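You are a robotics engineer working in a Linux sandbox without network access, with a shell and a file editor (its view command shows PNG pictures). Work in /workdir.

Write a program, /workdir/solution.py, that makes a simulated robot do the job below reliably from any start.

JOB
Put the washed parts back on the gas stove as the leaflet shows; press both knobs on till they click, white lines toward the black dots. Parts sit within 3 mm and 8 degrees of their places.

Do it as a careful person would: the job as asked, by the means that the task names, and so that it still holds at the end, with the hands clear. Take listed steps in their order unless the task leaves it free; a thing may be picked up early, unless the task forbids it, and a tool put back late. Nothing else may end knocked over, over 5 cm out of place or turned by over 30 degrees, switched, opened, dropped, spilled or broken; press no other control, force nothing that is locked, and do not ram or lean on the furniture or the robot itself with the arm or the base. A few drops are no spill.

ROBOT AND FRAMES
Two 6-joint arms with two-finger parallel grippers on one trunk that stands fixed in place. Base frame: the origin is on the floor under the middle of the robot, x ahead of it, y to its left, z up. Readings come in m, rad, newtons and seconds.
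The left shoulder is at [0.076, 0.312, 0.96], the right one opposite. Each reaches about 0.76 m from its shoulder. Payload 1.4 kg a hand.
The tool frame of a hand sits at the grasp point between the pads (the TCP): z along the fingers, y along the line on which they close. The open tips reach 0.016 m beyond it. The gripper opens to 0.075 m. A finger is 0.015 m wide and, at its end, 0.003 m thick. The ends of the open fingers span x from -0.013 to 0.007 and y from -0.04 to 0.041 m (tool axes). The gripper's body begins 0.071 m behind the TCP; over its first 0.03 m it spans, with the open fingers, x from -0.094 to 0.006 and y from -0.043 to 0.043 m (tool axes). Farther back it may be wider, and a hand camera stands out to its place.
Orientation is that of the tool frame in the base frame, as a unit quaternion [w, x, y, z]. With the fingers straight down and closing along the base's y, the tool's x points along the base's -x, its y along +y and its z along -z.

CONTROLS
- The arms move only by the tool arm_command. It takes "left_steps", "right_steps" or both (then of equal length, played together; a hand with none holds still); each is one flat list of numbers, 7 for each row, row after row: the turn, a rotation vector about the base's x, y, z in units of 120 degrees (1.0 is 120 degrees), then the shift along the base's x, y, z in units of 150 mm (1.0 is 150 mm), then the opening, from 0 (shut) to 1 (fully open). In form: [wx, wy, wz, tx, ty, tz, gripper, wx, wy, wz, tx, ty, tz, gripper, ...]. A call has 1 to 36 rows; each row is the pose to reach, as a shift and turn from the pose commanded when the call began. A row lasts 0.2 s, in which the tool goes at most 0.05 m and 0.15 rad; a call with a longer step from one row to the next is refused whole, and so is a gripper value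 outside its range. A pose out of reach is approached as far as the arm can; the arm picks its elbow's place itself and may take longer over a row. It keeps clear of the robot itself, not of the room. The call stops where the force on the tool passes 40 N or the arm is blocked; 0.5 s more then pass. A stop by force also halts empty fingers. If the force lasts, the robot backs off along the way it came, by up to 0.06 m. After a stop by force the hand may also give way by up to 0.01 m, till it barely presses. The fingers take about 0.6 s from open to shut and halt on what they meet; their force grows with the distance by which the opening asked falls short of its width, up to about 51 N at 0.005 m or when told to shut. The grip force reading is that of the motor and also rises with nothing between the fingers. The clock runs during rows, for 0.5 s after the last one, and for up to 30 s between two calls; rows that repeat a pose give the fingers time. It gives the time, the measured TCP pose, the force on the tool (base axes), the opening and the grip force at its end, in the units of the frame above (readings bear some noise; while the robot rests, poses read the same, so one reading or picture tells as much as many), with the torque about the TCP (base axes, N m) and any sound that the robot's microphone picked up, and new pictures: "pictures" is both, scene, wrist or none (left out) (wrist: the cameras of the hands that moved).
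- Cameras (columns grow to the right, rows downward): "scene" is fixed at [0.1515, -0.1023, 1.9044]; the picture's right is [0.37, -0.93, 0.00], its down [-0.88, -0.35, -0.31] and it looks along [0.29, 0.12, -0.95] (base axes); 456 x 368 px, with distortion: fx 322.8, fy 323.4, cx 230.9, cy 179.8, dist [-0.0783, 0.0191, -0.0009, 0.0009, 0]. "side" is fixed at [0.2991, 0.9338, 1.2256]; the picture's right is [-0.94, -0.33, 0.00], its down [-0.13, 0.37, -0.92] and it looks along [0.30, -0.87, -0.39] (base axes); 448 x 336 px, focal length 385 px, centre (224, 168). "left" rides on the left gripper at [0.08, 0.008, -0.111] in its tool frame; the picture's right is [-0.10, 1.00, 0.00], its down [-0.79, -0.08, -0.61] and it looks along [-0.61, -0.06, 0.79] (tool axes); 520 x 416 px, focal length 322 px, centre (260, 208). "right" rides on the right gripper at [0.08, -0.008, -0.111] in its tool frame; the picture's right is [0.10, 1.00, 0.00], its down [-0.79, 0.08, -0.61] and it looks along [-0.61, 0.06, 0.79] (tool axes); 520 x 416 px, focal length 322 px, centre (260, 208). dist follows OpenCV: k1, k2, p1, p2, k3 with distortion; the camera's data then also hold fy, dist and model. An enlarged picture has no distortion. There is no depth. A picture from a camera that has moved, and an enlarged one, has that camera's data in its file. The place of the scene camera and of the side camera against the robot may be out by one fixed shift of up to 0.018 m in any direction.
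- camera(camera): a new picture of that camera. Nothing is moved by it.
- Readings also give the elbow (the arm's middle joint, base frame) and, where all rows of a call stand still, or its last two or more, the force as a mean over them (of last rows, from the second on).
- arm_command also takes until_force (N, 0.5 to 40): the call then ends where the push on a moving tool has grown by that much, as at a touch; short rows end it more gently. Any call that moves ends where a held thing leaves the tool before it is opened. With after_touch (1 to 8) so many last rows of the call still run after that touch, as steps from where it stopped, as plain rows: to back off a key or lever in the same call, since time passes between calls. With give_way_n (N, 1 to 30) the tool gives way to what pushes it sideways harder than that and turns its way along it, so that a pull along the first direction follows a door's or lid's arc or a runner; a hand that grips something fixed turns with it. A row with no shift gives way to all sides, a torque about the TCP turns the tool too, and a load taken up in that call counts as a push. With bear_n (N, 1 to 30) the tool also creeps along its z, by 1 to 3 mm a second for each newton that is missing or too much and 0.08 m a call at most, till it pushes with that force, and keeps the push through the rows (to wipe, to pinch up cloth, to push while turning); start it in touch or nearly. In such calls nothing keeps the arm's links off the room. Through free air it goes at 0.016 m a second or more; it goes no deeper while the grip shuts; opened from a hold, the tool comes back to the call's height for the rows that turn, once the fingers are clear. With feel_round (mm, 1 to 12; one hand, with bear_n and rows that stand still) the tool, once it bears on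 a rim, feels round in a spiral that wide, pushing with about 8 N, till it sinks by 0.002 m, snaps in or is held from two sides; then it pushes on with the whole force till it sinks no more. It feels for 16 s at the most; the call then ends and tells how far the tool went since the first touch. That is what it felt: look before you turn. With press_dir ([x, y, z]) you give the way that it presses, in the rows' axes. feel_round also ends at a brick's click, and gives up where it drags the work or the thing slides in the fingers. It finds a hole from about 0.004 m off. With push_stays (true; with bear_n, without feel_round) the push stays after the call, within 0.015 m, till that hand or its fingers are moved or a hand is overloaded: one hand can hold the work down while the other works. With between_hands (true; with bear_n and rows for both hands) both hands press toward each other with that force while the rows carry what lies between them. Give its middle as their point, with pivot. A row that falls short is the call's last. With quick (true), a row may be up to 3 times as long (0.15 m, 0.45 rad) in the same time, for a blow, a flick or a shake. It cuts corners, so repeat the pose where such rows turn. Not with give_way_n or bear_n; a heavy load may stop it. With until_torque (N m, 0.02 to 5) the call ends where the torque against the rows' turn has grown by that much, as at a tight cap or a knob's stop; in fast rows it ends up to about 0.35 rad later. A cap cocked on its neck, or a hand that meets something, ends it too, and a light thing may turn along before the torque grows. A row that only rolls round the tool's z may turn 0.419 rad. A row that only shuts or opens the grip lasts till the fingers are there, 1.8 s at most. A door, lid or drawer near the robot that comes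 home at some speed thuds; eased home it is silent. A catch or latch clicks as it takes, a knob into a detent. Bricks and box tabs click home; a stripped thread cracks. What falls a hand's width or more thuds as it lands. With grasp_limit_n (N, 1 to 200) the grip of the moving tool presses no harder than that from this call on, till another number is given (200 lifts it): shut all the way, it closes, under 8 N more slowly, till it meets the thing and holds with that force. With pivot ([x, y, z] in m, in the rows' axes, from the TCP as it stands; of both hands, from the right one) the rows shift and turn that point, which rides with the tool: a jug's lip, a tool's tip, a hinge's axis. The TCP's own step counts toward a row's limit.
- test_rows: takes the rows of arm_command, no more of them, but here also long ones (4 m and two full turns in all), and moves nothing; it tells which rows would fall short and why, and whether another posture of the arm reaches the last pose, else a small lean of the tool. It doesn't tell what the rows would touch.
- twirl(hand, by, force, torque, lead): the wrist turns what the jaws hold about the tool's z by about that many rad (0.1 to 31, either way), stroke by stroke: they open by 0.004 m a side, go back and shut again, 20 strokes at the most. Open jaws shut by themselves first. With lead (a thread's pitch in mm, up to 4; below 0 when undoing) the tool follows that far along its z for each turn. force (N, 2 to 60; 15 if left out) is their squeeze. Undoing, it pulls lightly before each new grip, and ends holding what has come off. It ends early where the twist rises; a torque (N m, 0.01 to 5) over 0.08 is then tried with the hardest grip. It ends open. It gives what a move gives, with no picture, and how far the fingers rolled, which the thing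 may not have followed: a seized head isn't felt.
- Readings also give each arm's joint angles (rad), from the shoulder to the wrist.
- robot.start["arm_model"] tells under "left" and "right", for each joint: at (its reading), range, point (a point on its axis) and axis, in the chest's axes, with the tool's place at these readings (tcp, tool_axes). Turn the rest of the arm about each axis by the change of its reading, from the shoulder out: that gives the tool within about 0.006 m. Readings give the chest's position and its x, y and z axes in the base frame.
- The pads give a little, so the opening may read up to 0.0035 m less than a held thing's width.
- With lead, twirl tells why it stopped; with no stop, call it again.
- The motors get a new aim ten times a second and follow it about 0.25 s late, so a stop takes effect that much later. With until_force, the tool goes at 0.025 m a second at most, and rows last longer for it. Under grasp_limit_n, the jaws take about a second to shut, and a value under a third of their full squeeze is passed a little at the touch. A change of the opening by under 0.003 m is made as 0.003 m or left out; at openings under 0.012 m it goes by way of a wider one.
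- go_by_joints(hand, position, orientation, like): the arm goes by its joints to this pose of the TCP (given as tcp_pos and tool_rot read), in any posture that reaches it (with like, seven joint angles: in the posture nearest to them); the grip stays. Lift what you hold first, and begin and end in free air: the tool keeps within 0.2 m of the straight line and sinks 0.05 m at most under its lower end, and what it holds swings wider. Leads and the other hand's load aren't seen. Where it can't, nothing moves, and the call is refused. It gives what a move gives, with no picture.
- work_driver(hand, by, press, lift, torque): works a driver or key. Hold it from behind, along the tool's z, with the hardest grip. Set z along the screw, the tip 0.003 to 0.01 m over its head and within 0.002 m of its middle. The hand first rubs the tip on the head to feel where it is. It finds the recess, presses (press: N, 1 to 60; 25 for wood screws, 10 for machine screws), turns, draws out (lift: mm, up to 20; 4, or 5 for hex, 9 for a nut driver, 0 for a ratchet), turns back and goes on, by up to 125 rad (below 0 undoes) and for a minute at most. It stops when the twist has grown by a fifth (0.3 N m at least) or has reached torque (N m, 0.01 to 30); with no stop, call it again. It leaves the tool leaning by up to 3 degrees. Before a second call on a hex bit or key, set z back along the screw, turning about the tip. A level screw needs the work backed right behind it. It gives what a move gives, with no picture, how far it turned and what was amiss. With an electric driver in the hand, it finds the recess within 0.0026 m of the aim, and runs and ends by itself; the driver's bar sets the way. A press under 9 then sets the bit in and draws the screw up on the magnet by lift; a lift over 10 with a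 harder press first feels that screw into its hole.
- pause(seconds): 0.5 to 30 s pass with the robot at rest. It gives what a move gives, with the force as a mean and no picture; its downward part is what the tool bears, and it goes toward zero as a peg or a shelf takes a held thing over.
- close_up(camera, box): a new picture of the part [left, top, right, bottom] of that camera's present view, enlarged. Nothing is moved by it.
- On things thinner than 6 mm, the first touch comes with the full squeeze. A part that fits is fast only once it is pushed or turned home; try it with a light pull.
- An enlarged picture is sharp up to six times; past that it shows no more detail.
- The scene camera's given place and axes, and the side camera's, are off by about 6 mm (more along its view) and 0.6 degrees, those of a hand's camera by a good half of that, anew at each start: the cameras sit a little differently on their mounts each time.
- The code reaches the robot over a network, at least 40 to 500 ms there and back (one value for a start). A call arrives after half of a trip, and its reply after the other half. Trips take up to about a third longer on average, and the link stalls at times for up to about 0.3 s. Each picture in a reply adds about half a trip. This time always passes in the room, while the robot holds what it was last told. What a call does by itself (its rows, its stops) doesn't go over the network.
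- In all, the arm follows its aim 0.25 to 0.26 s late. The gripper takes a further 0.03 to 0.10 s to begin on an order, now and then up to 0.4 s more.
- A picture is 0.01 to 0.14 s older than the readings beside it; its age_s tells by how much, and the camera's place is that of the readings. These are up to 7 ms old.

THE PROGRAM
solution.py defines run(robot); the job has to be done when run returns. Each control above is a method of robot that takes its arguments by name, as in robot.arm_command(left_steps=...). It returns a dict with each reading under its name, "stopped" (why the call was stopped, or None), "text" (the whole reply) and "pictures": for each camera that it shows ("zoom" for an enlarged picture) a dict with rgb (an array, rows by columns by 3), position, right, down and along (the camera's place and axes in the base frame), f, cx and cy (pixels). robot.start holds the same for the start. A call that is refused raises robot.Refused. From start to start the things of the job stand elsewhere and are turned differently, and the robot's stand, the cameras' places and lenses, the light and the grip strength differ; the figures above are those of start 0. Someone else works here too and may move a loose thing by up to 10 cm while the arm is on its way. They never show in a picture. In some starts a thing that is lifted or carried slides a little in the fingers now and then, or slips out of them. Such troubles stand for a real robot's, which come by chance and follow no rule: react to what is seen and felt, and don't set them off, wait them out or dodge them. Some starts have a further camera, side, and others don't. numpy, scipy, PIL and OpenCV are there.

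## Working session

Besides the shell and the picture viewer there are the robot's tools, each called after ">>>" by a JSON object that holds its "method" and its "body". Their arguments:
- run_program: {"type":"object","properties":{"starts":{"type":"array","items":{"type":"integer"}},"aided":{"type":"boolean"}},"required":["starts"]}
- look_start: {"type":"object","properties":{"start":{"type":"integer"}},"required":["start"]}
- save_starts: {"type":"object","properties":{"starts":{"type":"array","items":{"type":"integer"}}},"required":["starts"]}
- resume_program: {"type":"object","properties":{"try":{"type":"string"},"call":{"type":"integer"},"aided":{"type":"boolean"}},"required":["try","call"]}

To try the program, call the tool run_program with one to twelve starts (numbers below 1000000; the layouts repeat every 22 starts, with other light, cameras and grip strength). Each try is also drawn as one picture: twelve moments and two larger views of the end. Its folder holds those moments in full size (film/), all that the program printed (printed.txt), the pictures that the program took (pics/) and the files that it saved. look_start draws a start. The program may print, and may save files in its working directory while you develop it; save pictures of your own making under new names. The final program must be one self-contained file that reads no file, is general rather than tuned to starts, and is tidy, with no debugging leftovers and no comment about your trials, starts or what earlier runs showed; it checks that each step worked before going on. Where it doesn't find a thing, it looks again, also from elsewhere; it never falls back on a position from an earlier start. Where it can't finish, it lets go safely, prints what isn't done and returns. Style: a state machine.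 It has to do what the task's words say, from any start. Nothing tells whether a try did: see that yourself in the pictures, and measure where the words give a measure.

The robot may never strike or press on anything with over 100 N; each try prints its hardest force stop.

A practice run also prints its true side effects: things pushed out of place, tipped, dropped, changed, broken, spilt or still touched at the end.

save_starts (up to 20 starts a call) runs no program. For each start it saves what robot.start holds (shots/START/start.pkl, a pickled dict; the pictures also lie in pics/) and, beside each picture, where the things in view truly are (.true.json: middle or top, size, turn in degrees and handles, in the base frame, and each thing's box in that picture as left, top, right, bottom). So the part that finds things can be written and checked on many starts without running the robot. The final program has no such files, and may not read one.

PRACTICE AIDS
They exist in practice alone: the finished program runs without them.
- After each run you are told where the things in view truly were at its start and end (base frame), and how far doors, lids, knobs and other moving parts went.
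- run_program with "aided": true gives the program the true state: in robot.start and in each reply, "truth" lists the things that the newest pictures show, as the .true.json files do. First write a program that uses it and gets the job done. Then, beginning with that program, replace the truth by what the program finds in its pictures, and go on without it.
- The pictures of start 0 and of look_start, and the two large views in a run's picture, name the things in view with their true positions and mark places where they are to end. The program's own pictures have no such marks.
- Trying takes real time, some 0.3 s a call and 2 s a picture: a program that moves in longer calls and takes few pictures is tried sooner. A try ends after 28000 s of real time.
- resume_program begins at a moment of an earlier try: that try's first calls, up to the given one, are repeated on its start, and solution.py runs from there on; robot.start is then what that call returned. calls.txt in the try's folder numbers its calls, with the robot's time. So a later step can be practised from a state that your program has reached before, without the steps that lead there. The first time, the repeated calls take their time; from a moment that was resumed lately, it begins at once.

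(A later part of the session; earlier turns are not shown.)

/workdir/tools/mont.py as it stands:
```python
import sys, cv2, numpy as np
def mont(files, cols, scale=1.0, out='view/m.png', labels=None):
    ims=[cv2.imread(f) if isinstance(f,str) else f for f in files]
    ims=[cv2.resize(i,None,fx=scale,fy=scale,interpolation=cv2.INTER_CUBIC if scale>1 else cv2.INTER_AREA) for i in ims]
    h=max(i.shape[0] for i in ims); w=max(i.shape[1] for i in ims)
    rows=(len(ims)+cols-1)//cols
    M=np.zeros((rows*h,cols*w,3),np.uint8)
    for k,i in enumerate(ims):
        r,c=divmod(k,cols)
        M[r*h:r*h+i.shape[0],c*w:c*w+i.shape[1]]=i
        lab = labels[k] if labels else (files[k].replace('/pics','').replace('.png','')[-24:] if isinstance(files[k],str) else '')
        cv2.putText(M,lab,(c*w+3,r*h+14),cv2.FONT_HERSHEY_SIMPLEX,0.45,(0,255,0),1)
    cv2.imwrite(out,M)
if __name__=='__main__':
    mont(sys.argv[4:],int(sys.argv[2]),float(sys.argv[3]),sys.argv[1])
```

View /workdir/view/m.png

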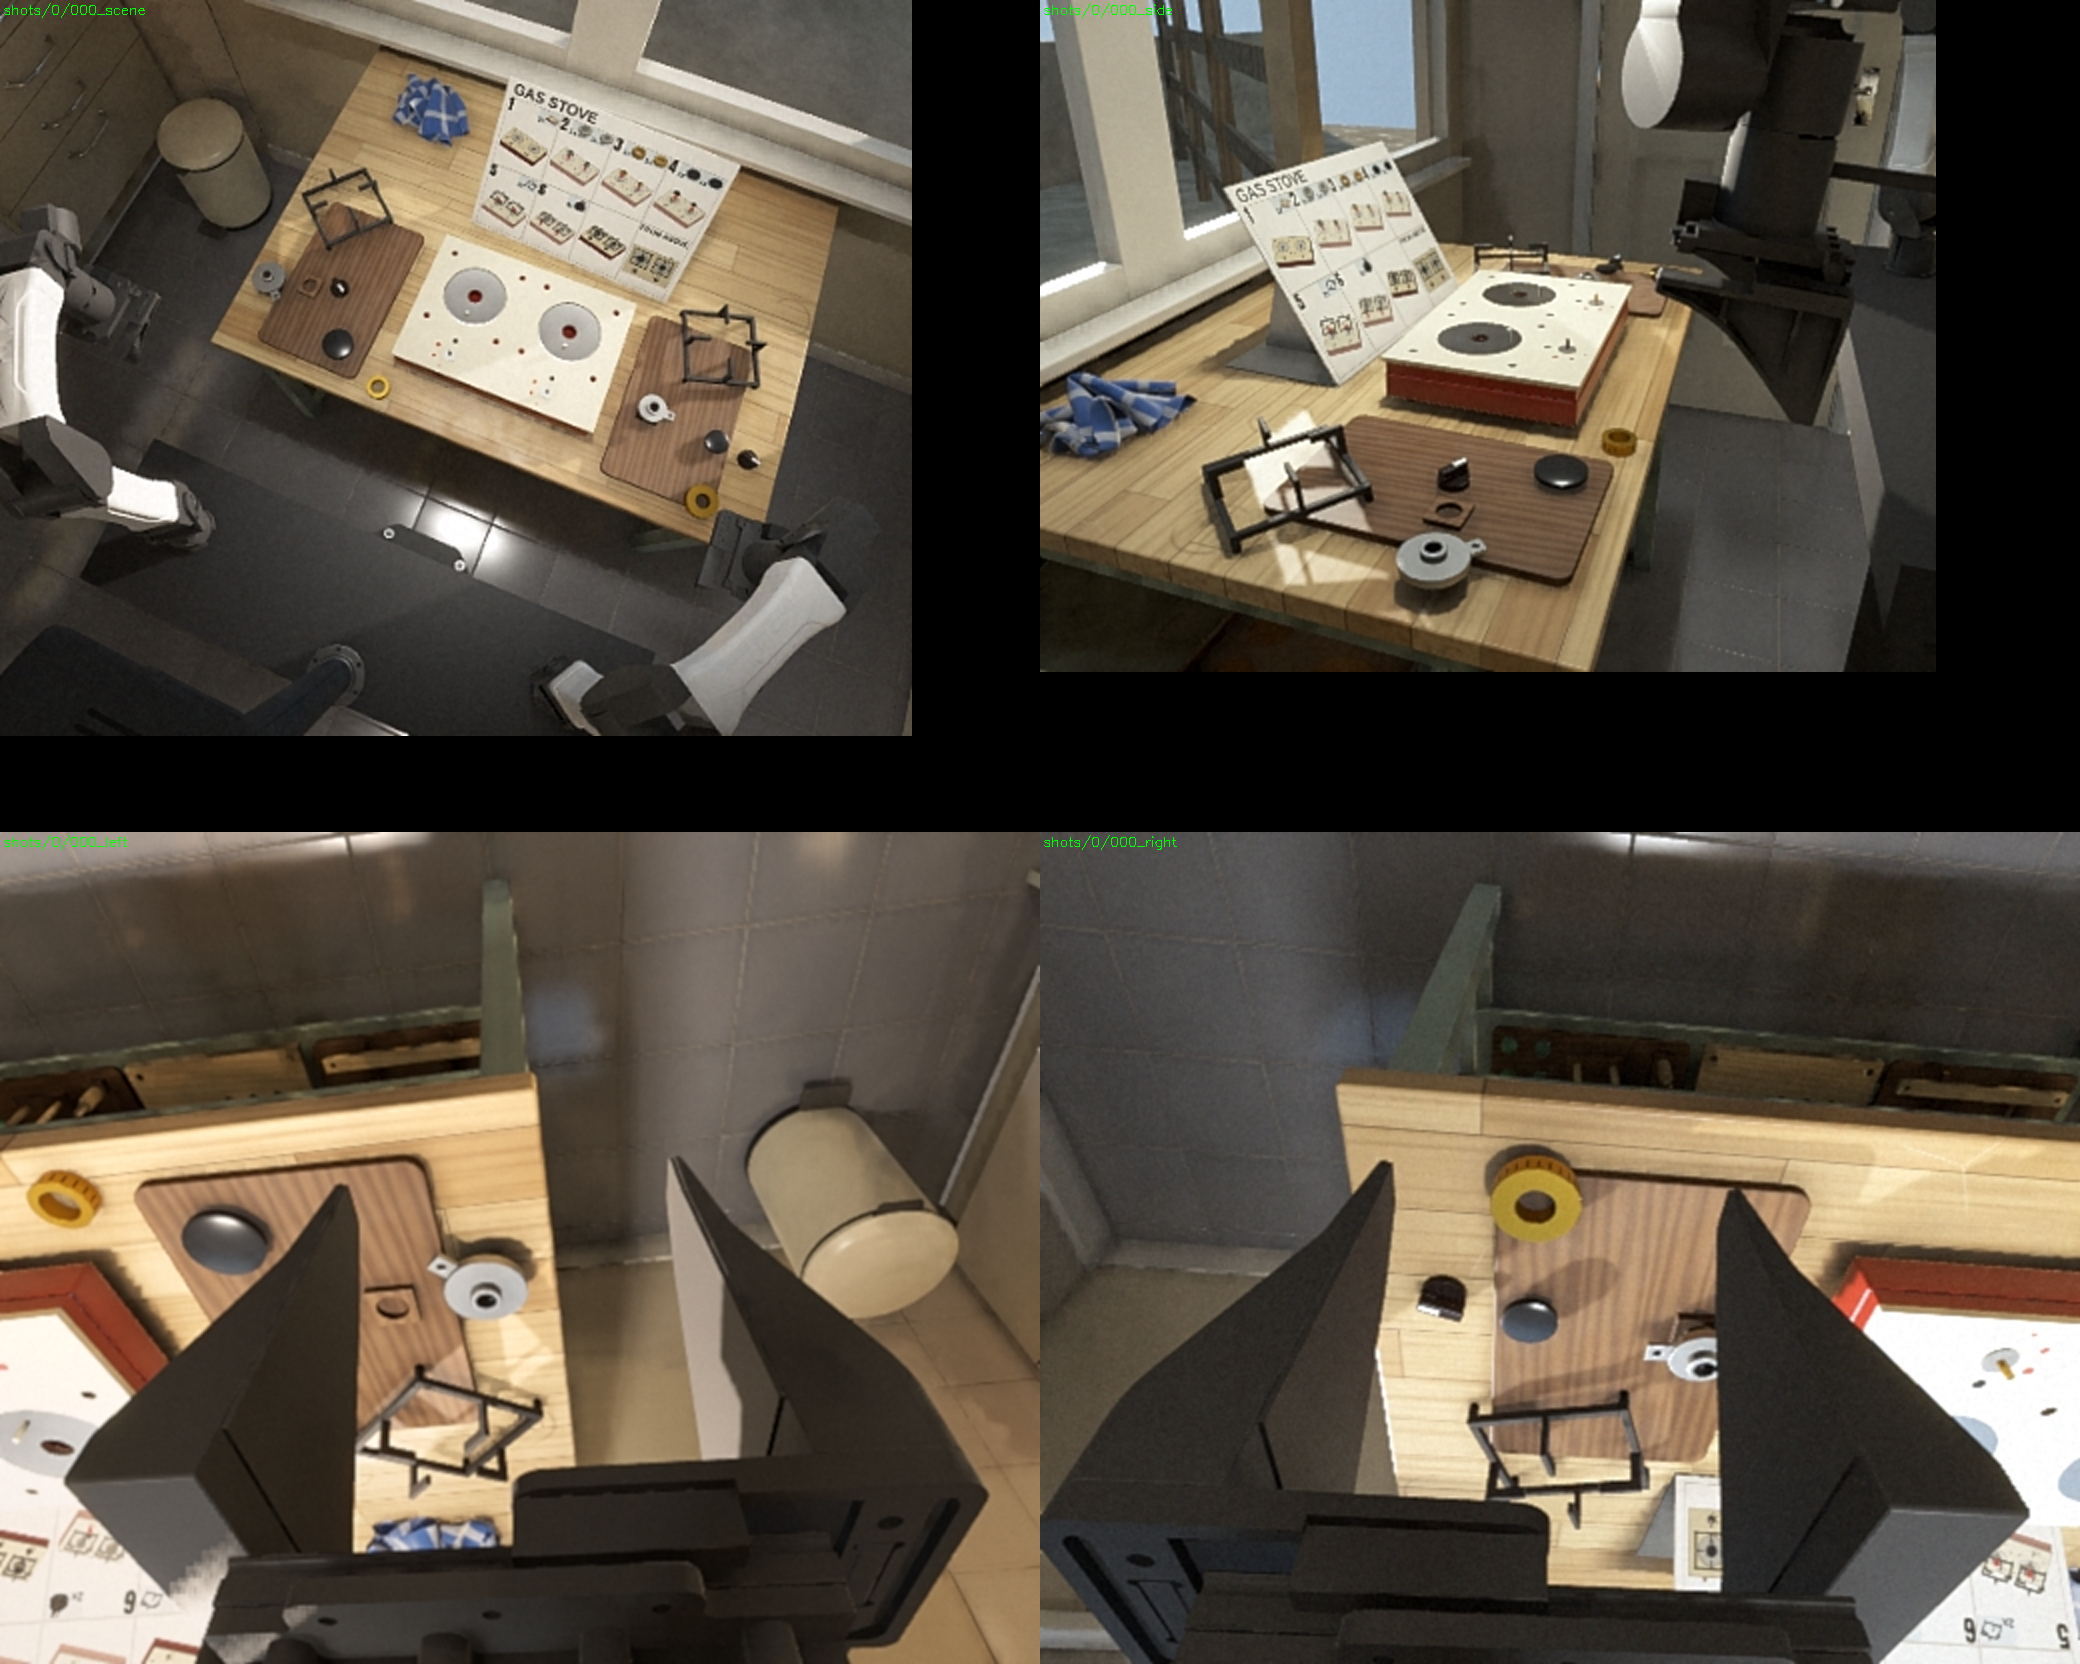

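View /workdir/view/m2.png

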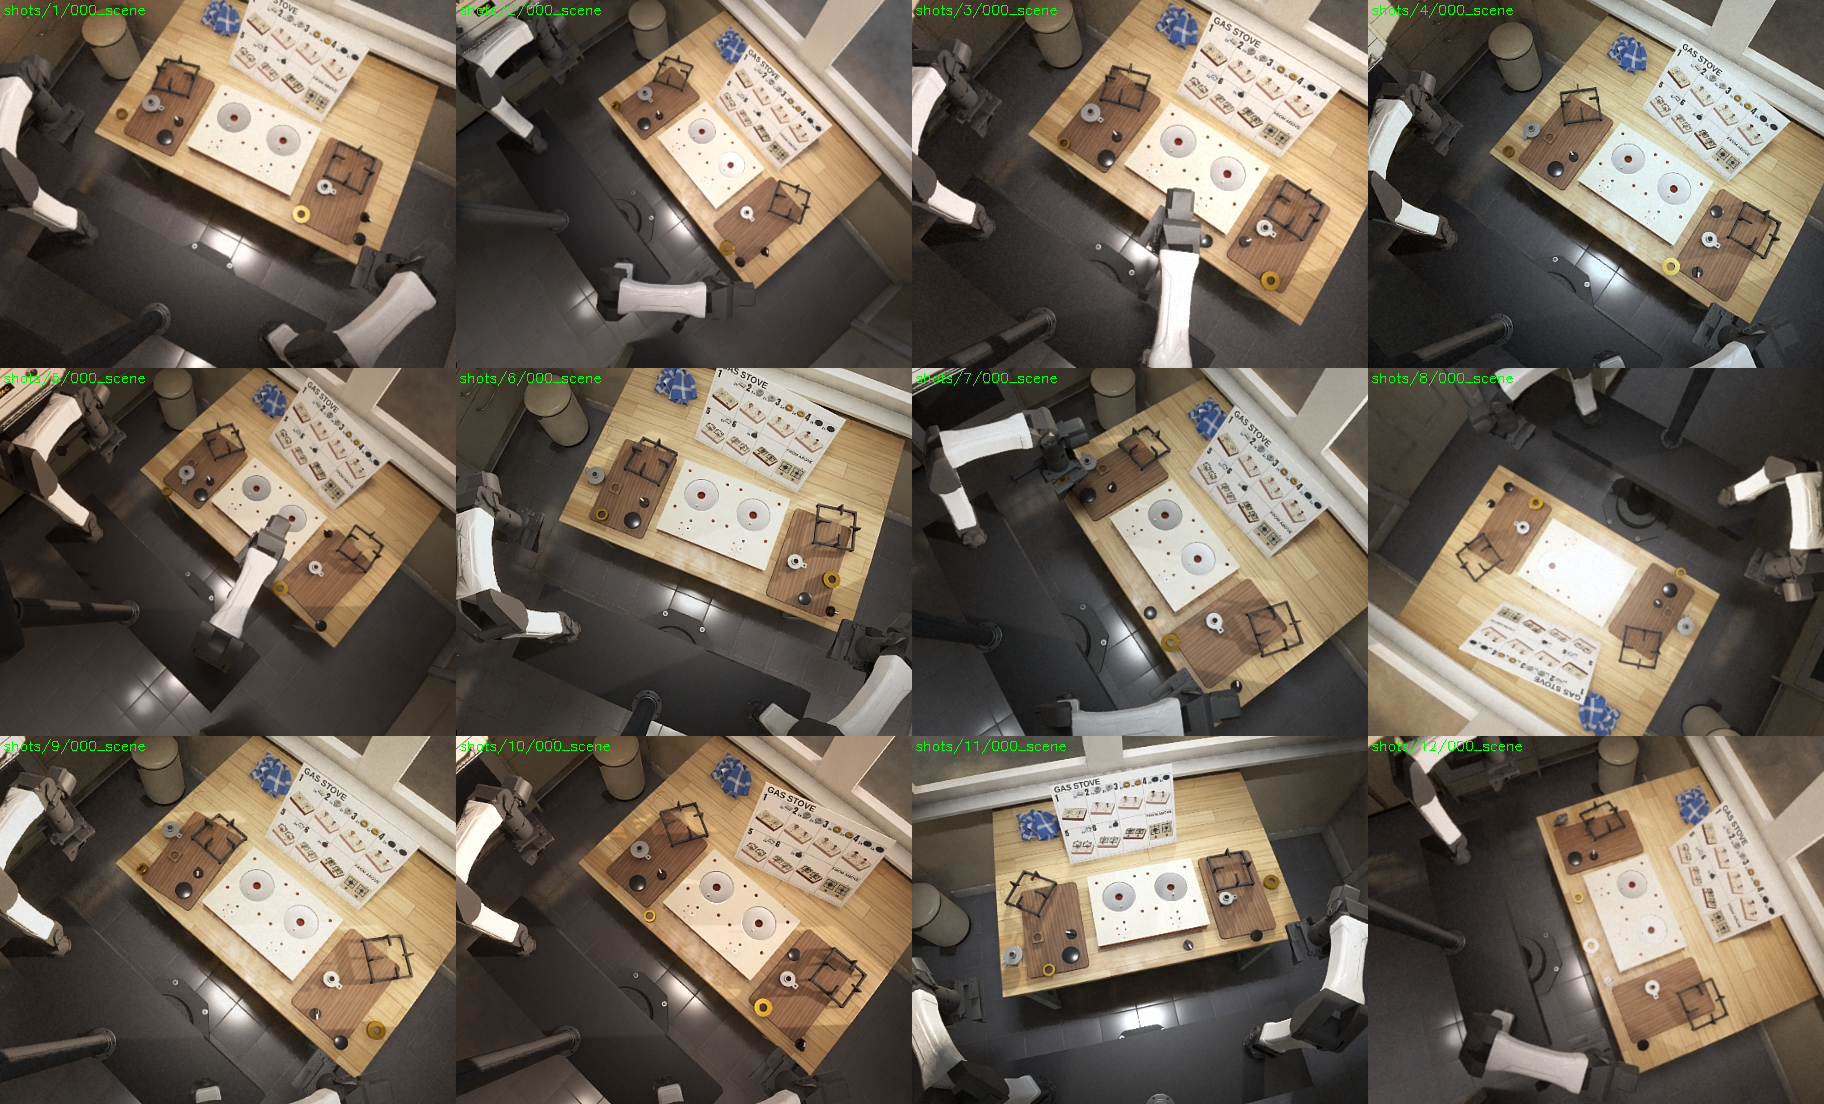

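```bash
cd /workdir; cat > tools/truth.py <<'E'
import json,glob,sys,pickle
def things(s):
    out=[]
    for c in ['scene','side','left','right']:
        try: T=json.load(open(f'shots/{s}/pics/000_{c}.true.json'))['things']
        except Exception: continue
        for t in T:
            if not any(t['name']==o['name'] and t['centre']==o['centre'] for o in out): out.append(t)
    return out
if __name__=='__main__':
    import collections
    D=collections.defaultdict(list)
    for s in range(24):
        for t in things(s):
            n=t['name']
            if n in('pan support','gas knob'): n+=' L' if t['centre'][1]>0 else ' R'
            D[n].append((s,t))
    for n,l in D.items():
        print(n, l[0][1]['size'])
        print('  '+' | '.join(f"{s}: {t['centre'][0]:.3f} {t['centre'][1]:.3f} {t['foot_top_z'][0]:.3f}-{t['foot_top_z'][1]:.3f} y{t['yaw']:.0f} t{t['tilt']}" for s,t in l))
E
python3 tools/truth.py
```

```text
large burner body [0.066, 0.083, 0.039]
  0: 0.519 0.428 0.740-0.779 y-44 t0 | 1: 0.552 0.381 0.752-0.791 y0 t0 | 2: 0.547 0.239 0.752-0.791 y0 t0 | 3: 0.548 0.284 0.752-0.791 y-1 t0 | 4: 0.520 0.355 0.740-0.779 y-98 t0 | 5: 0.481 0.254 0.752-0.791 y-60 t0 | 6: 0.568 0.481 0.740-0.779 y166 t0 | 7: 0.516 0.391 0.752-0.791 y174 t0 | 8: 0.547 0.417 0.740-0.779 y-74 t0 | 9: 0.592 0.362 0.740-0.779 y5 t0 | 10: 0.552 0.282 0.752-0.791 y0 t0 | 11: 0.495 0.390 0.740-0.779 y-141 t0 | 12: 0.458 0.373 0.716-0.804 y-88 t46 | 13: 0.554 0.456 0.740-0.779 y110 t0 | 14: 0.432 0.433 0.716-0.804 y148 t46 | 15: 0.554 0.372 0.740-0.779 y-167 t0 | 16: 0.551 0.340 0.752-0.791 y2 t0 | 17: 0.532 0.425 0.740-0.779 y100 t0 | 18: 0.575 0.407 0.740-0.779 y167 t0 | 19: 0.460 0.346 0.740-0.779 y-178 t0 | 20: 0.552 0.281 0.752-0.791 y0 t0 | 21: 0.425 0.335 0.740-0.779 y-77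 t0 | 22: 0.519 0.428 0.740-0.779 y-44 t0 | 23: 0.552 0.381 0.752-0.791 y0 t0
large burner crown [0.058, 0.058, 0.016]
  0: 0.430 -0.464 0.752-0.768 y14 t0 | 1: 0.432 -0.251 0.752-0.768 y-126 t0 | 2: 0.400 -0.489 0.740-0.772 y-179 t17 | 3: 0.429 -0.482 0.752-0.768 y-138 t0 | 4: 0.410 -0.326 0.736-0.776 y-93 t17 | 5: 0.399 -0.337 0.737-0.775 y152 t18 | 6: 0.526 -0.417 0.752-0.768 y-109 t0 | 7: 0.402 -0.307 0.736-0.776 y-129 t18 | 8: 0.436 -0.347 0.752-0.768 y106 t0 | 9: 0.529 -0.592 0.740-0.756 y13 t0 | 10: 0.430 -0.381 0.752-0.768 y179 t0 | 11: 0.593 -0.580 0.740-0.756 y140 t0 | 12: 0.401 -0.161 0.740-0.756 y52 t0 | 13: 0.400 -0.179 0.740-0.756 y149 t0 | 14: 0.559 -0.471 0.752-0.768 y91 t0 | 15: 0.409 -0.298 0.740-0.756 y177 t0 | 16: 0.480 -0.300 0.752-0.768 y177 t0 | 17: 0.405 -0.367 0.739-0.774 y176 t19 | 18: 0.465 -0.380 0.752-0.768 y-90 t0 | 19: 0.441 -0.624 0.740-0.756 y81 t0 | 20: 0.525 -0.491 0.752-0.768 y169 t0 | 21: 0.409 -0.437 0.752-0.768 y133 t0 | 22: 0.430 -0.464 0.752-0.768 y14 t0 | 23: 0.432 -0.251 0.752-0.768 y-126 t0
large burner cap [0.06, 0.06, 0.014]
  0: 0.453 0.250 0.752-0.766 y-91 t0 | 1: 0.465 0.285 0.752-0.766 y-90 t0 | 2: 0.461 0.143 0.752-0.766 y-90 t0 | 3: 0.454 0.159 0.752-0.766 y-90 t0 | 4: 0.458 0.189 0.752-0.766 y112 t0 | 5: 0.463 0.153 0.752-0.766 y83 t0 | 6: 0.465 0.285 0.752-0.766 y-90 t0 | 7: 0.451 0.277 0.752-0.766 y-141 t0 | 8: 0.463 0.299 0.752-0.766 y98 t0 | 9: 0.458 0.175 0.752-0.766 y-82 t0 | 10: 0.460 0.214 0.752-0.766 y123 t0 | 11: 0.464 0.191 0.752-0.766 y-90 t0 | 12: 0.462 0.190 0.752-0.766 y-92 t0 | 13: 0.461 0.278 0.752-0.766 y-91 t0 | 14: 0.465 0.235 0.752-0.766 y-90 t0 | 15: 0.516 0.151 0.752-0.766 y130 t0 | 16: 0.468 0.241 0.752-0.766 y-88 t0 | 17: 0.464 0.237 0.752-0.766 y-86 t0 | 18: 0.456 0.194 0.752-0.766 y-166 t0 |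 19: 0.465 0.135 0.752-0.766 y-90 t0 | 20: 0.455 0.158 0.752-0.766 y-156 t0 | 21: 0.476 0.146 0.752-0.766 y-86 t0 | 22: 0.453 0.250 0.752-0.766 y-91 t0 | 23: 0.465 0.285 0.752-0.766 y-90 t0
pan support L [0.146, 0.146, 0.058]
  0: 0.727 0.363 0.740-0.811 y138 t5 | 1: 0.695 0.372 0.740-0.811 y102 t5 | 2: 0.715 0.258 0.740-0.811 y-60 t5 | 3: 0.701 0.260 0.740-0.811 y109 t5 | 4: 0.714 0.266 0.740-0.811 y-46 t5 | 5: 0.710 0.257 0.740-0.811 y-24 t4 | 6: 0.693 0.314 0.740-0.811 y175 t5 | 7: 0.733 0.332 0.740-0.811 y-84 t5 | 8: 0.714 0.309 0.740-0.811 y20 t5 | 9: 0.687 0.220 0.740-0.811 y178 t5 | 10: 0.740 0.249 0.740-0.811 y152 t5 | 11: 0.726 0.305 0.740-0.811 y146 t5 | 12: 0.624 0.316 0.740-0.812 y7 t5 | 13: 0.722 0.350 0.740-0.811 y-41 t5 | 14: 0.663 0.285 0.752-0.810 y-90 t0 | 15: 0.726 0.284 0.740-0.811 y43 t5 | 16: 0.718 0.371 0.740-0.811 y147 t5 | 17: 0.658 0.300 0.752-0.810 y-86 t0 | 18: 0.725 0.294 0.740-0.811 y-30 t4 | 19: 0.691 0.148 0.740-0.811 y0 t5 | 20: 0.698 0.259 0.740-0.811 y-70 t5 | 21: 0.669 0.210 0.752-0.810 y-86 t0 | 22: 0.727 0.363 0.740-0.811 y138 t5 | 23: 0.695 0.372 0.740-0.811 y102 t5
small burner body [0.05, 0.067, 0.039]
  0: 0.552 -0.339 0.752-0.791 y0 t0 | 1: 0.548 -0.291 0.752-0.791 y0 t0 | 2: 0.552 -0.439 0.752-0.791 y0 t0 | 3: 0.552 -0.389 0.752-0.791 y0 t0 | 4: 0.552 -0.388 0.752-0.791 y0 t0 | 5: 0.544 -0.391 0.752-0.791 y-5 t0 | 6: 0.533 -0.287 0.752-0.791 y0 t0 | 7: 0.552 -0.338 0.752-0.791 y0 t0 | 8: 0.552 -0.338 0.752-0.791 y0 t0 | 9: 0.552 -0.388 0.752-0.791 y0 t0 | 10: 0.552 -0.388 0.752-0.791 y0 t0 | 11: 0.552 -0.389 0.752-0.791 y0 t0 | 12: 0.552 -0.388 0.752-0.791 y0 t0 | 13: 0.562 -0.326 0.752-0.791 y4 t0 | 14: 0.552 -0.339 0.752-0.791 y0 t0 | 15: 0.552 -0.388 0.752-0.791 y0 t0 | 16: 0.552 -0.339 0.752-0.791 y0 t0 | 17: 0.552 -0.338 0.752-0.791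 y0 t0 | 18: 0.552 -0.388 0.752-0.791 y0 t0 | 19: 0.536 -0.509 0.752-0.791 y4 t0 | 20: 0.552 -0.388 0.752-0.791 y0 t0 | 21: 0.550 -0.504 0.752-0.791 y-120 t0 | 22: 0.552 -0.339 0.752-0.791 y0 t0 | 23: 0.548 -0.291 0.752-0.791 y0 t0
small burner crown [0.042, 0.042, 0.016]
  0: 0.408 0.148 0.740-0.756 y69 t0 | 1: 0.476 0.481 0.740-0.756 y140 t0 | 2: 0.414 0.296 0.738-0.775 y30 t28 | 3: 0.413 0.305 0.752-0.768 y-19 t0 | 4: 0.415 0.376 0.740-0.756 y0 t0 | 5: 0.380 0.273 0.740-0.756 y34 t0 | 6: 0.444 0.392 0.752-0.768 y-123 t0 | 7: 0.412 0.384 0.738-0.774 y-45 t26 | 8: 0.380 0.305 0.740-0.756 y-83 t0 | 9: 0.418 0.340 0.739-0.772 y17 t22 | 10: 0.404 0.103 0.740-0.756 y93 t0 | 11: 0.427 0.268 0.752-0.768 y155 t0 | 12: 0.419 0.032 0.740-0.756 y-3 t0 | 13: 0.435 0.439 0.737-0.778 y-116 t30 | 14: 0.601 0.426 0.740-0.756 y66 t0 | 15: 0.432 0.350 0.738-0.770 y-102 t19 | 16: 0.418 0.106 0.740-0.756 y-14 t0 | 17: 0.415 0.105 0.740-0.756 y-73 t0 | 18: 0.419 0.083 0.740-0.756 y4 t0 | 19: 0.574 0.330 0.740-0.756 y-44 t0 | 20: 0.419 0.294 0.752-0.768 y-58 t0 | 21: 0.629 0.330 0.740-0.769 y-177 t19 | 22: 0.408 0.148 0.740-0.756 y69 t0 | 23: 0.476 0.481 0.740-0.756 y140 t0
small burner cap [0.044, 0.044, 0.014]
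  0: 0.543 -0.462 0.752-0.766 y-91 t0 | 1: 0.448 -0.460 0.736-0.763 y-147 t12 | 2: 0.407 -0.566 0.730-0.780 y-66 t40 | 3: 0.419 -0.256 0.740-0.754 y167 t0 | 4: 0.654 -0.357 0.752-0.766 y-141 t0 | 5: 0.397 -0.545 0.736-0.763 y115 t13 | 6: 0.432 -0.353 0.752-0.766 y143 t0 | 7: 0.402 -0.194 0.740-0.754 y-3 t0 | 8: 0.438 -0.485 0.752-0.766 y-45 t0 | 9: 0.424 -0.526 0.752-0.766 y-146 t0 | 10: 0.634 -0.350 0.752-0.766 y4 t0 | 11: 0.404 -0.454 0.734-0.772 y-4 t34 | 12: 0.450 -0.554 0.733-0.771 y172 t29 | 13: 0.490 -0.486 0.740-0.754 y-11 t0 | 14: 0.402 -0.448 0.735-0.764 y-125 t14 | 15: 0.507 -0.499 0.752-0.766 y158 t0 | 16: 0.399 -0.116 0.740-0.754 y-72 t0 | 17: 0.416 -0.211 0.740-0.754 y77 t0 | 18: 0.461 -0.516 0.752-0.766 y1 t0 | 19: 0.534 -0.637 0.740-0.754 y-99 t0 | 20: 0.439 -0.469 0.752-0.766 y-122 t0 | 21: 0.415 -0.345 0.740-0.754 y-6 t0 | 22: 0.543 -0.462 0.752-0.766 y-91 t0 | 23: 0.448 -0.460 0.736-0.763 y-147 t12
pan support R [0.146, 0.146, 0.058]
  0: 0.721 -0.421 0.740-0.811 y-72 t4 | 1: 0.659 -0.338 0.752-0.810 y-90 t0 | 2: 0.726 -0.513 0.740-0.811 y119 t4 | 3: 0.663 -0.435 0.752-0.810 y-90 t0 | 4: 0.675 -0.499 0.740-0.811 y-176 t5 | 5: 0.739 -0.471 0.740-0.811 y-176 t5 | 6: 0.704 -0.377 0.740-0.811 y101 t4 | 7: 0.704 -0.461 0.740-0.811 y73 t4 | 8: 0.748 -0.427 0.740-0.811 y-21 t5 | 9: 0.735 -0.482 0.740-0.811 y140 t5 | 10: 0.675 -0.510 0.740-0.811 y-88 t5 | 11: 0.663 -0.435 0.752-0.810 y-90 t0 | 12: 0.703 -0.501 0.740-0.811 y-179 t4 | 13: 0.745 -0.380 0.740-0.811 y-41 t5 | 14: 0.747 -0.429 0.740-0.811 y-22 t5 | 15: 0.699 -0.532 0.740-0.811 y129 t5 | 16: 0.711 -0.412 0.740-0.811 y-170 t5 | 17: 0.700 -0.424 0.740-0.811 y-163 t5 | 18: 0.695 -0.471 0.740-0.811 y-117 t5 | 19: 0.682 -0.509 0.752-0.810 y-105 t0 | 20: 0.693 -0.468 0.740-0.811 y-155 t5 | 21: 0.701 -0.517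 0.740-0.811 y61 t5 | 22: 0.721 -0.421 0.740-0.811 y-72 t4 | 23: 0.659 -0.338 0.752-0.810 y-90 t0
gas knob L [0.036, 0.036, 0.024]
  0: 0.559 0.298 0.752-0.776 y149 t0 | 1: 0.540 0.273 0.752-0.776 y-20 t0 | 2: 0.536 0.131 0.752-0.776 y-20 t0 | 3: 0.535 0.176 0.752-0.776 y-21 t0 | 4: 0.534 0.165 0.752-0.776 y-19 t0 | 5: 0.533 0.167 0.752-0.776 y-17 t0 | 6: 0.540 0.273 0.752-0.776 y-20 t0 | 7: 0.539 0.256 0.752-0.776 y124 t0 | 8: 0.532 0.285 0.752-0.776 y167 t0 | 9: 0.538 0.183 0.752-0.776 y132 t0 | 10: 0.540 0.173 0.752-0.776 y-20 t0 | 11: 0.539 0.179 0.752-0.776 y-20 t0 | 12: 0.536 0.175 0.752-0.776 y-22 t0 | 13: 0.532 0.291 0.752-0.776 y-56 t0 | 14: 0.553 0.255 0.752-0.776 y22 t0 | 15: 0.532 0.238 0.752-0.776 y90 t0 | 16: 0.541 0.257 0.752-0.776 y-141 t0 | 17: 0.540 0.230 0.752-0.776 y-16 t0 | 18: 0.553 0.251 0.752-0.776 y-17 t0 | 19: 0.540 0.135 0.752-0.776 y109 t0 | 20: 0.540 0.190 0.752-0.776 y-70 t0 | 21: 0.563 0.159 0.752-0.776 y-56 t0 | 22: 0.559 0.298 0.752-0.776 y149 t0 | 23: 0.540 0.273 0.752-0.776 y-20 t0
gas knob R [0.036, 0.036, 0.024]
  0: 0.538 -0.529 0.740-0.764 y161 t0 | 1: 0.522 -0.452 0.737-0.782 y165 t34 | 2: 0.512 -0.601 0.737-0.782 y-20 t30 | 3: 0.486 -0.356 0.752-0.776 y-123 t0 | 4: 0.443 -0.407 0.752-0.776 y116 t0 | 5: 0.696 -0.334 0.739-0.780 y-7 t33 | 6: 0.426 -0.455 0.739-0.777 y-171 t23 | 7: 0.496 -0.531 0.740-0.764 y-33 t0 | 8: 0.535 -0.516 0.740-0.764 y-89 t0 | 9: 0.440 -0.414 0.752-0.776 y133 t0 | 10: 0.424 -0.551 0.736-0.782 y-50 t29 | 11: 0.420 -0.211 0.740-0.764 y106 t0 | 12: 0.415 -0.306 0.740-0.764 y-71 t0 | 13: 0.483 -0.406 0.752-0.776 y15 t0 | 14: 0.453 -0.524 0.740-0.764 y78 t0 | 15: 0.398 -0.494 0.737-0.779 y36 t22 | 16: 0.447 -0.382 0.752-0.776 y40 t0 | 17: 0.473 -0.436 0.752-0.776 y37 t0 | 18: 0.389 -0.415 0.740-0.764 y36 t0 | 19: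 0.428 -0.510 0.752-0.776 y132 t0 | 20: 0.508 -0.583 0.740-0.764 y-21 t0 | 21: 0.468 -0.607 0.740-0.764 y57 t0 | 22: 0.538 -0.529 0.740-0.764 y161 t0 | 23: 0.522 -0.452 0.737-0.782 y165 t34
stove parts board [0.21, 0.33, 0.02]
  0: 0.580 -0.385 0.740-0.760 y-90 t0 | 1: 0.576 -0.337 0.740-0.760 y-90 t0 | 2: 0.580 -0.485 0.740-0.760 y-90 t0 | 4: 0.580 -0.435 0.740-0.760 y-90 t0 | 5: 0.568 -0.439 0.740-0.760 y-95 t0 | 6: 0.561 -0.333 0.740-0.760 y-90 t0 | 7: 0.580 -0.385 0.740-0.760 y-90 t0 | 8: 0.580 -0.385 0.740-0.760 y-90 t0 | 9: 0.580 -0.435 0.740-0.760 y-90 t0 | 10: 0.580 -0.435 0.740-0.760 y-90 t0 | 11: 0.580 -0.435 0.740-0.760 y-90 t0 | 12: 0.580 -0.435 0.740-0.760 y-90 t0 | 13: 0.580 -0.335 0.740-0.760 y-90 t0 | 14: 0.580 -0.385 0.740-0.760 y-90 t0 | 16: 0.580 -0.385 0.740-0.760 y-90 t0 | 17: 0.580 -0.385 0.740-0.760 y-90 t0 | 19: 0.580 -0.485 0.740-0.760 y-90 t0 | 20: 0.580 -0.435 0.740-0.760 y-90 t0 | 21: 0.563 -0.483 0.740-0.760 y-94 t0 | 22: 0.580 -0.385 0.740-0.760 y-90 t0 | 23: 0.576 -0.337 0.740-0.760 y-90 t0
burner parts board [0.21, 0.33, 0.02]
  1: 0.580 0.335 0.740-0.760 y-90 t0 | 2: 0.576 0.193 0.740-0.760 y-90 t0 | 3: 0.576 0.237 0.740-0.760 y-91 t0 | 5: 0.570 0.231 0.740-0.760 y-87 t0 | 6: 0.580 0.335 0.740-0.760 y-90 t0 | 7: 0.580 0.285 0.740-0.760 y-90 t0 | 8: 0.568 0.280 0.740-0.760 y-94 t0 | 9: 0.565 0.240 0.740-0.760 y-82 t0 | 11: 0.579 0.241 0.740-0.760 y-90 t0 | 13: 0.577 0.325 0.740-0.760 y-91 t0 | 14: 0.580 0.285 0.740-0.760 y-90 t0 | 15: 0.577 0.233 0.740-0.760 y-88 t0 | 18: 0.574 0.256 0.740-0.760 y-93 t0 | 19: 0.580 0.185 0.740-0.760 y-90 t0 | 20: 0.580 0.235 0.740-0.760 y-90 t0 | 22: 0.569 0.298 0.740-0.760 y-91 t0 | 23: 0.580 0.335 0.740-0.760 y-90 t0
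gas stove [0.38, 0.278, 0.089]
  3: 0.600 -0.100 0.740-0.829 y-90 t0 | 5: 0.600 -0.100 0.740-0.829 y-90 t0 | 7: 0.600 -0.050 0.740-0.829 y-90 t0 | 15: 0.600 -0.100 0.740-0.829 y-90 t0 | 18: 0.600 -0.100 0.740-0.829 y-90 t0
```

```bash
cd /workdir; python3 -c "
import pickle,numpy as np
np.set_printoptions(precision=2,suppress=True)
for i in range(40):
    s=pickle.load(open(f'shots/{i}/start.pkl','rb'))
    p=s['pictures']
    print(i,np.array(s['left_tcp_pos']),np.array(s['left_tool_rot']),np.array(s['right_tcp_pos']),np.array(s['right_tool_rot']),p['scene']['position'],round(p['scene']['f']),p['scene']['rgb'].shape[:2],round(p['left']['f']),p['left']['rgb'].shape[:2],'dist' in p['left'], p['side']['position'] if 'side' in p else None, s['chest position'])
"
cat > solution.py <<'E'
def run(robot):
    robot.close_up(camera='scene', box=[230,30,310,90])
    robot.close_up(camera='scene', box=[295,55,375,115])
    robot.close_up(camera='scene', box=[225,75,305,135])
    robot.close_up(camera='scene', box=[280,95,360,155])
    robot.close_up(camera='scene', box=[190,115,270,195])
    robot.close_up(camera='scene', box=[245,135,325,220])
    robot.close_up(camera='side', box=[85,65,215,195])
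    robot.close_up(camera='side', box=[75,200,165,280])
    robot.close_up(camera='side', box=[165,220,235,300])
    robot.close_up(camera='side', box=[235,200,305,255])
    r=robot.close_up(camera='side', box=[165,125,300,215])
    print(r['text']); print({k:(v if k!='rgb' else v.shape) for k,v in r['pictures']['zoom'].items()})
E
```

```text
0 [0.25 0.47 1.02] [ 0. -0.  1.  0.] [ 0.27 -0.45  0.99] [-0.    0.    1.   -0.01] [ 0.15 -0.1   1.9 ] 323 (368, 456) 322 (416, 520) False [0.3  0.93 1.23] [0.0001, -0.0002, 0.9599]
1 [0.25 0.47 0.99] [-0. -0.  1.  0.] [ 0.27 -0.45  0.99] [ 0.  0.  1. -0.] [ 0.18 -0.12  1.83] 323 (368, 456) 322 (416, 520) False [0.39 1.25 1.36] [0.0, 0.0001, 0.96]
2 [0.29 0.42 0.99] [-0. -0.  1.  0.] [ 0.23 -0.5   1.03] [-0.  0.  1. -0.] [ 0.32 -0.35  1.9 ] 273 (368, 456) 322 (416, 520) False [-0.41 -1.09  1.17] [0.0001, -0.0001, 0.96]
3 [0.27 0.46 0.99] [ 0. -0.  1.  0.] [ 0.29 -0.16  0.99] [-0. -0.  1.  0.] [ 0.24 -0.13  1.87] 348 (368, 456) 322 (416, 520) False [ 0.18 -0.93  1.12] [-0.0, -0.0001, 0.96]
4 [0.27 0.45 0.99] [ 0. -0.  1.  0.] [ 0.25 -0.47  1.02] [ 0.  0.  1. -0.] [ 0.24 -0.17  1.9 ] 336 (368, 456) 322 (416, 520) False [0.46 0.87 1.32] [0.0001, 0.0001, 0.9601]
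5 [0.28 0.43 0.99] [ 0. -0.  1.  0.] [ 0.32 -0.22  0.99] [ 0. -0.  1.  0.] [ 0.21 -0.26  1.86] 284 (368, 456) 322 (416, 520) False [-0.12 -0.82  1.13] [-0.0, -0.0001, 0.9599]
6 [0.24 0.49 0.99] [ 0. -0.  1.  0.] [ 0.28 -0.43  0.99] [-0.  0.  1. -0.] [ 0.26 -0.02  1.88] 335 (368, 456) 322 (416, 520) False [0.47 0.95 1.21] [0.0001, 0.0, 0.9598]
7 [0.35 0.23 0.99] [ 0.  0.  1. -0.] [ 0.28 -0.44  0.99] [-0.  0.  1. -0.] [ 0.3  -0.31  1.9 ] 352 (368, 456) 322 (416, 520) False [0.15 0.87 1.12] [0.0, 0.0001, 0.9601]
8 [0.25 0.47 0.99] [ 0. -0.  1.  0.] [ 0.27 -0.45  0.99] [-0.  0.  1. -0.] [0.61 0.07 1.95] 294 (368, 456) 322 (416, 520) False [-0.44  0.9   1.24] [0.0001, 0.0, 0.9601]
9 [0.28 0.45 0.99] [-0. -0.  1.  0.] [ 0.25 -0.48  0.99] [ 0.  0.  1. -0.] [ 0.26 -0.22  1.91] 354 (368, 456) 322 (416, 520) False [ 0.29 -1.05  1.21] [0.0001, 0.0001, 0.9601]
10 [0.27 0.45 0.99] [ 0. -0.  1.  0.] [ 0.25 -0.47  0.99] [-0.  0.  1. -0.] [ 0.28 -0.18  1.92] 343 (368, 456) 322 (416, 520) False [ 0.41 -1.04  1.19] [-0.0001, -0.0001, 0.9602]
11 [0.27 0.45 0.99] [-0. -0.  1.  0.] [ 0.25 -0.47  0.99] [-0.  0.  1. -0.] [0.12 0.03 1.9 ] 344 (368, 456) 322 (416, 520) False [-0.23 -1.24  1.21] [0.0001, -0.0001, 0.9599]
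12 [0.28 0.44 1.02] [ 0.   -0.    1.    0.01] [ 0.24 -0.48  0.99] [-0.  0.  1. -0.] [ 0.37 -0.33  1.89] 304 (368, 456) 322 (416, 520) False [0.09 1.19 1.19] [-0.0002, 0.0, 0.9601]
13 [0.25 0.48 0.99] [ 0.   -0.    1.    0.01] [ 0.27 -0.45  0.99] [ 0.  0.  1. -0.] [ 0.18 -0.05  1.88] 308 (368, 456) 322 (416, 520) False [0.14 1.27 1.14] [-0.0, -0.0001, 0.96]
14 [0.26 0.46 0.99] [-0. -0.  1.  0.] [ 0.26 -0.46  0.99] [-0.  0.  1. -0.] [0.18 0.2  1.84] 359 (368, 456) 322 (416, 520) False [0.44 0.89 1.28] [-0.0001, -0.0002, 0.9599]
15 [0.27 0.45 0.99] [-0. -0.  1.  0.] [ 0.28 -0.17  1.03] [ 0. -0.  1.  0.] [ 0.31 -0.13  1.95] 332 (368, 456) 322 (416, 520) False [-0.15 -1.18  1.44] [0.0, 0.0, 0.9601]
16 [0.24 0.49 0.99] [ 0. -0.  1.  0.] [ 0.28 -0.44  0.99] [ 0.    0.    1.   -0.01] [ 0.33 -0.06  1.95] 336 (368, 456) 322 (416, 520) False [-0.39  1.48  1.34] [0.0001, 0.0001, 0.9599]
17 [0.24 0.48 0.99] [-0. -0.  1.  0.] [ 0.27 -0.44  0.99] [-0.    0.    1.   -0.01] [ 0.21 -0.26  1.86] 375 (368, 456) 322 (416, 520) False [ 0.55 -0.95  1.3 ] [0.0, -0.0, 0.96]
18 [0.27 0.45 0.99] [ 0. -0.  1.  0.] [ 0.29 -0.17  0.99] [ 0. -0.  1.  0.] [ 0.31 -0.15  1.94] 250 (368, 456) 322 (416, 520) False [ 0.52 -1.02  1.31] [0.0001, -0.0001, 0.9599]
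19 [0.29 0.41 0.99] [-0. -0.  1.  0.] [ 0.22 -0.5   0.99] [-0.  0.  1. -0.] [ 0.31 -0.03  1.93] 335 (368, 456) 322 (416, 520) False [0.5  0.82 1.32] [-0.0, -0.0001, 0.9599]
20 [0.27 0.44 0.99] [-0. -0.  1.  0.] [ 0.24 -0.48  0.99] [ 0.  0.  1. -0.] [ 0.55 -0.15  1.94] 338 (368, 456) 322 (416, 520) False [-0.15 -1.13  2.18] [-0.0, -0.0001, 0.9599]
21 [0.28 0.44 1.02] [ 0. -0.  1.  0.] [ 0.24 -0.48  0.99] [ 0.  0.  1. -0.] [0.23 0.13 1.89] 288 (368, 456) 322 (416, 520) False [0.45 0.89 1.13] [0.0001, 0.0002, 0.96]
22 [0.25 0.47 0.99] [ 0.   -0.01  1.    0.  ] [ 0.27 -0.46  1.01] [ 0.    0.    1.   -0.01] [ 0.57 -0.12  1.97] 280 (368, 456) 322 (416, 520) False [ 0.09 -0.95  1.15] [0.0, -0.0, 0.9598]
23 [0.25 0.48 0.99] [ 0. -0.  1.  0.] [ 0.27 -0.45  1.03] [ 0.  0.  1. -0.] [ 0.21 -0.15  1.84] 322 (368, 456) 322 (416, 520) False [-0.42 -0.82  1.35] [-0.0001, -0.0, 0.96]
24 [0.29 0.42 0.99] [-0. -0.  1.  0.] [ 0.22 -0.5   0.99] [-0.    0.    1.   -0.01] [ 0.26 -0.42  1.87] 280 (368, 456) 322 (416, 520) False [ 0.34 -1.06  1.22] [-0.0, 0.0001, 0.96]
25 [0.27 0.46 0.99] [-0. -0.  1.  0.] [ 0.29 -0.16  0.99] [-0. -0.  1. -0.] [ 0.31 -0.08  1.88] 348 (368, 456) 322 (416, 520) False [ 0.05 -0.88  1.12] [-0.0, -0.0001, 0.9598]
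26 [0.27 0.45 0.99] [ 0. -0.  1.  0.] [ 0.26 -0.47  1.01] [ 0.  0.  1. -0.] [0.15 0.07 1.87] 348 (368, 456) 322 (416, 520) False [ 0.2  -1.    1.12] [-0.0, 0.0, 0.96]
27 [0.28 0.43 1.01] [ 0. -0.  1.  0.] [ 0.24 -0.49  0.99] [-0.    0.    1.   -0.01] [0.4  0.03 1.92] 281 (368, 456) 322 (416, 520) False [-0.12 -1.17  1.39] [-0.0001, -0.0001, 0.9601]
28 [0.24 0.49 0.99] [ 0. -0.  1.  0.] [ 0.28 -0.43  0.99] [-0.  0.  1. -0.] [0.11 0.33 2.16] 460 (368, 456) 322 (416, 520) False [0.4  0.92 1.31] [0.0001, 0.0, 0.96]
29 [0.24 0.48 0.99] [ 0. -0.  1.  0.] [ 0.28 -0.44  0.99] [-0.  0.  1. -0.] [ 0.12 -0.12  1.87] 320 (368, 456) 322 (416, 520) False [-0.13 -1.21  1.2 ] [0.0003, -0.0002, 0.9601]
30 [0.25 0.47 1.02] [-0. -0.  1.  0.] [ 0.27 -0.45  0.99] [ 0.    0.    1.   -0.01] [ 0.18 -0.11  2.26] 422 (368, 456) 322 (416, 520) False [-0.66  1.15  1.52] [-0.0002, 0.0001, 0.9601]
31 [0.27 0.44 0.99] [-0. -0.  1.  0.] [ 0.25 -0.48  0.99] [-0.  0.  1. -0.] [ 0.29 -0.1   1.93] 331 (368, 456) 322 (416, 520) False [-0.12  1.53  1.21] [0.0, 0.0, 0.9601]
32 [0.27 0.45 0.99] [ 0. -0.  1.  0.] [ 0.25 -0.47  1.02] [-0.    0.    1.   -0.01] [ 0.28 -0.24  1.91] 396 (368, 456) 322 (416, 520) False [ 0.51 -1.04  1.23] [-0.0001, -0.0002, 0.9599]
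33 [0.27 0.45 0.99] [-0. -0.  1.  0.] [ 0.25 -0.47  0.99] [-0.    0.    1.   -0.01] [ 0.16 -0.1   1.92] 335 (368, 456) 322 (416, 520) False [0.09 1.22 1.15] [-0.0001, -0.0, 0.96]
34 [0.28 0.44 0.99] [ 0. -0.  1.  0.] [ 0.24 -0.48  0.99] [-0.  0.  1. -0.] [ 0.26 -0.04  1.91] 345 (368, 456) 322 (416, 520) False [0.35 0.9  1.15] [-0.0001, -0.0001, 0.9599]
35 [0.25 0.48 0.99] [ 0.   -0.    1.    0.01] [ 0.31 -0.12  0.99] [ 0. -0.  1.  0.] [ 0.34 -0.05  1.92] 311 (368, 456) 322 (416, 520) False [-0.06 -0.78  1.17] [0.0002, -0.0, 0.96]
36 [0.26 0.47 0.99] [ 0. -0.  1.  0.] [ 0.26 -0.46  0.99] [-0.  0.  1. -0.] [ 0.31 -0.06  1.91] 307 (368, 456) 322 (416, 520) False [0.33 1.23 1.36] [0.0001, -0.0, 0.96]
37 [0.27 0.45 0.99] [-0. -0.  1.  0.] [ 0.25 -0.47  0.99] [-0.  0.  1. -0.] [0.17 0.21 2.24] 456 (368, 456) 322 (416, 520) False [-0.15 -1.27  1.16] [0.0001, -0.0002, 0.96]
38 [0.24 0.48 1.03] [ 0. -0.  1.  0.] [ 0.28 -0.44  0.99] [ 0.    0.    1.   -0.01] [ 0.35 -0.05  1.95] 332 (368, 456) 322 (416, 520) False [ 0.04 -0.91  1.1 ] [0.0002, 0.0001, 0.96]
39 [0.24 0.48 0.99] [ 0. -0.  1.  0.] [ 0.27 -0.44  0.99] [-0.    0.    1.   -0.01] [ 0.07 -0.02  2.22] 434 (368, 456) 322 (416, 520) False [ 0.32 -1.25  1.45] [-0.0001, -0.0002, 0.96]
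```

>>> {"method": "run_program", "body": {"starts": [0], "aided": true}}

```text
start 0: the program ran to its end; ended at 1 s after 11 calls; force stops 0; side effects: none; picture: runs/003_start0/film.png
truly, at the start (base frame, m): large burner body middle [0.519, 0.428, 0.759], turned -44.0 degrees; large burner crown middle [0.43, -0.464, 0.76], turned 14.0 degrees; large burner cap middle [0.453, 0.25, 0.759], turned -91.0 degrees; pan support middle [0.727, 0.363, 0.775], turned 138.0 degrees; small burner body middle [0.552, -0.339, 0.771], turned 0.0 degrees; small burner crown middle [0.408, 0.148, 0.748], turned 69.0 degrees; small burner cap middle [0.543, -0.462, 0.759], turned -91.0 degrees; pan support middle [0.721, -0.421, 0.775], turned -72.0 degrees; gas knob middle [0.559, 0.298, 0.764], turned 149.0 degrees; gas knob middle [0.538, -0.529, 0.752], turned 161.0 degrees; stove parts board middle [0.58, -0.385, 0.75], turned -90.0 degrees
truly, at the end (base frame, m): large burner body middle [0.519, 0.428, 0.759], turned -44.0 degrees; large burner crown middle [0.43, -0.464, 0.76], turned 14.0 degrees; large burner cap middle [0.453, 0.25, 0.759], turned -91.0 degrees; pan support middle [0.727, 0.363, 0.775], turned 138.0 degrees; small burner body middle [0.552, -0.339, 0.771], turned 0.0 degrees; small burner crown middle [0.408, 0.148, 0.748], turned 69.0 degrees; small burner cap middle [0.543, -0.462, 0.759], turned -91.0 degrees; pan support middle [0.721, -0.421, 0.775], turned -72.0 degrees; gas knob middle [0.559, 0.298, 0.764], turned 149.0 degrees; gas knob middle [0.538, -0.529, 0.752], turned 161.0 degrees; stove parts board middle [0.58, -0.385, 0.75], turned -90.0 degrees
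3.32 times; it has an f, cx and cy of its own
{'position': array([0.2991, 0.9338, 1.2256]), 'right': array([-0.9439, -0.3303,  0.    ]), 'down': array([-0.1304,  0.3725, -0.9188]), 'along': array([ 0.3035, -0.8673, -0.3946]), 'f': 1276.3, 'cx': 195.8, 'cy': 161.4, 'age_s': 0.044, 'rgb': (336, 448, 3)}
```

```bash
cd /workdir; ls -R runs/003_start0; cat runs/003_start0/calls.txt; python3 tools/mont.py view/m.png 3 1.4 $(ls runs/003_start0/pics/*zoom*.png)
```

```text
runs/003_start0:
calls.txt
film
film.png
pics
printed.txt
solution.py

runs/003_start0/film:
00_0s.png
01_0s.png
02_0s.png
03_0s.png
04_0s.png
05_0s.png
06_1s.png
07_1s.png
08_1s.png
09_1s.png
10_1s.png
11_1s.png

runs/003_start0/pics:
000_left.json
000_left.png
000_right.json
000_right.png
000_scene.json
000_scene.png
000_side.json
000_side.png
001_zoom.json
001_zoom.png
002_zoom.json
002_zoom.png
003_zoom.json
003_zoom.png
004_zoom.json
004_zoom.png
005_zoom.json
005_zoom.png
006_zoom.json
006_zoom.png
007_zoom.json
007_zoom.png
008_zoom.json
008_zoom.png
009_zoom.json
009_zoom.png
010_zoom.json
010_zoom.png
011_zoom.json
011_zoom.png
1 0.1 s close_up
2 0.2 s close_up
3 0.3 s close_up
4 0.5 s close_up
5 0.6 s close_up
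6 0.7 s close_up
7 0.8 s close_up
8 1.0 s close_up
9 1.1 s close_up
10 1.2 s close_up
11 1.3 s close_up
```

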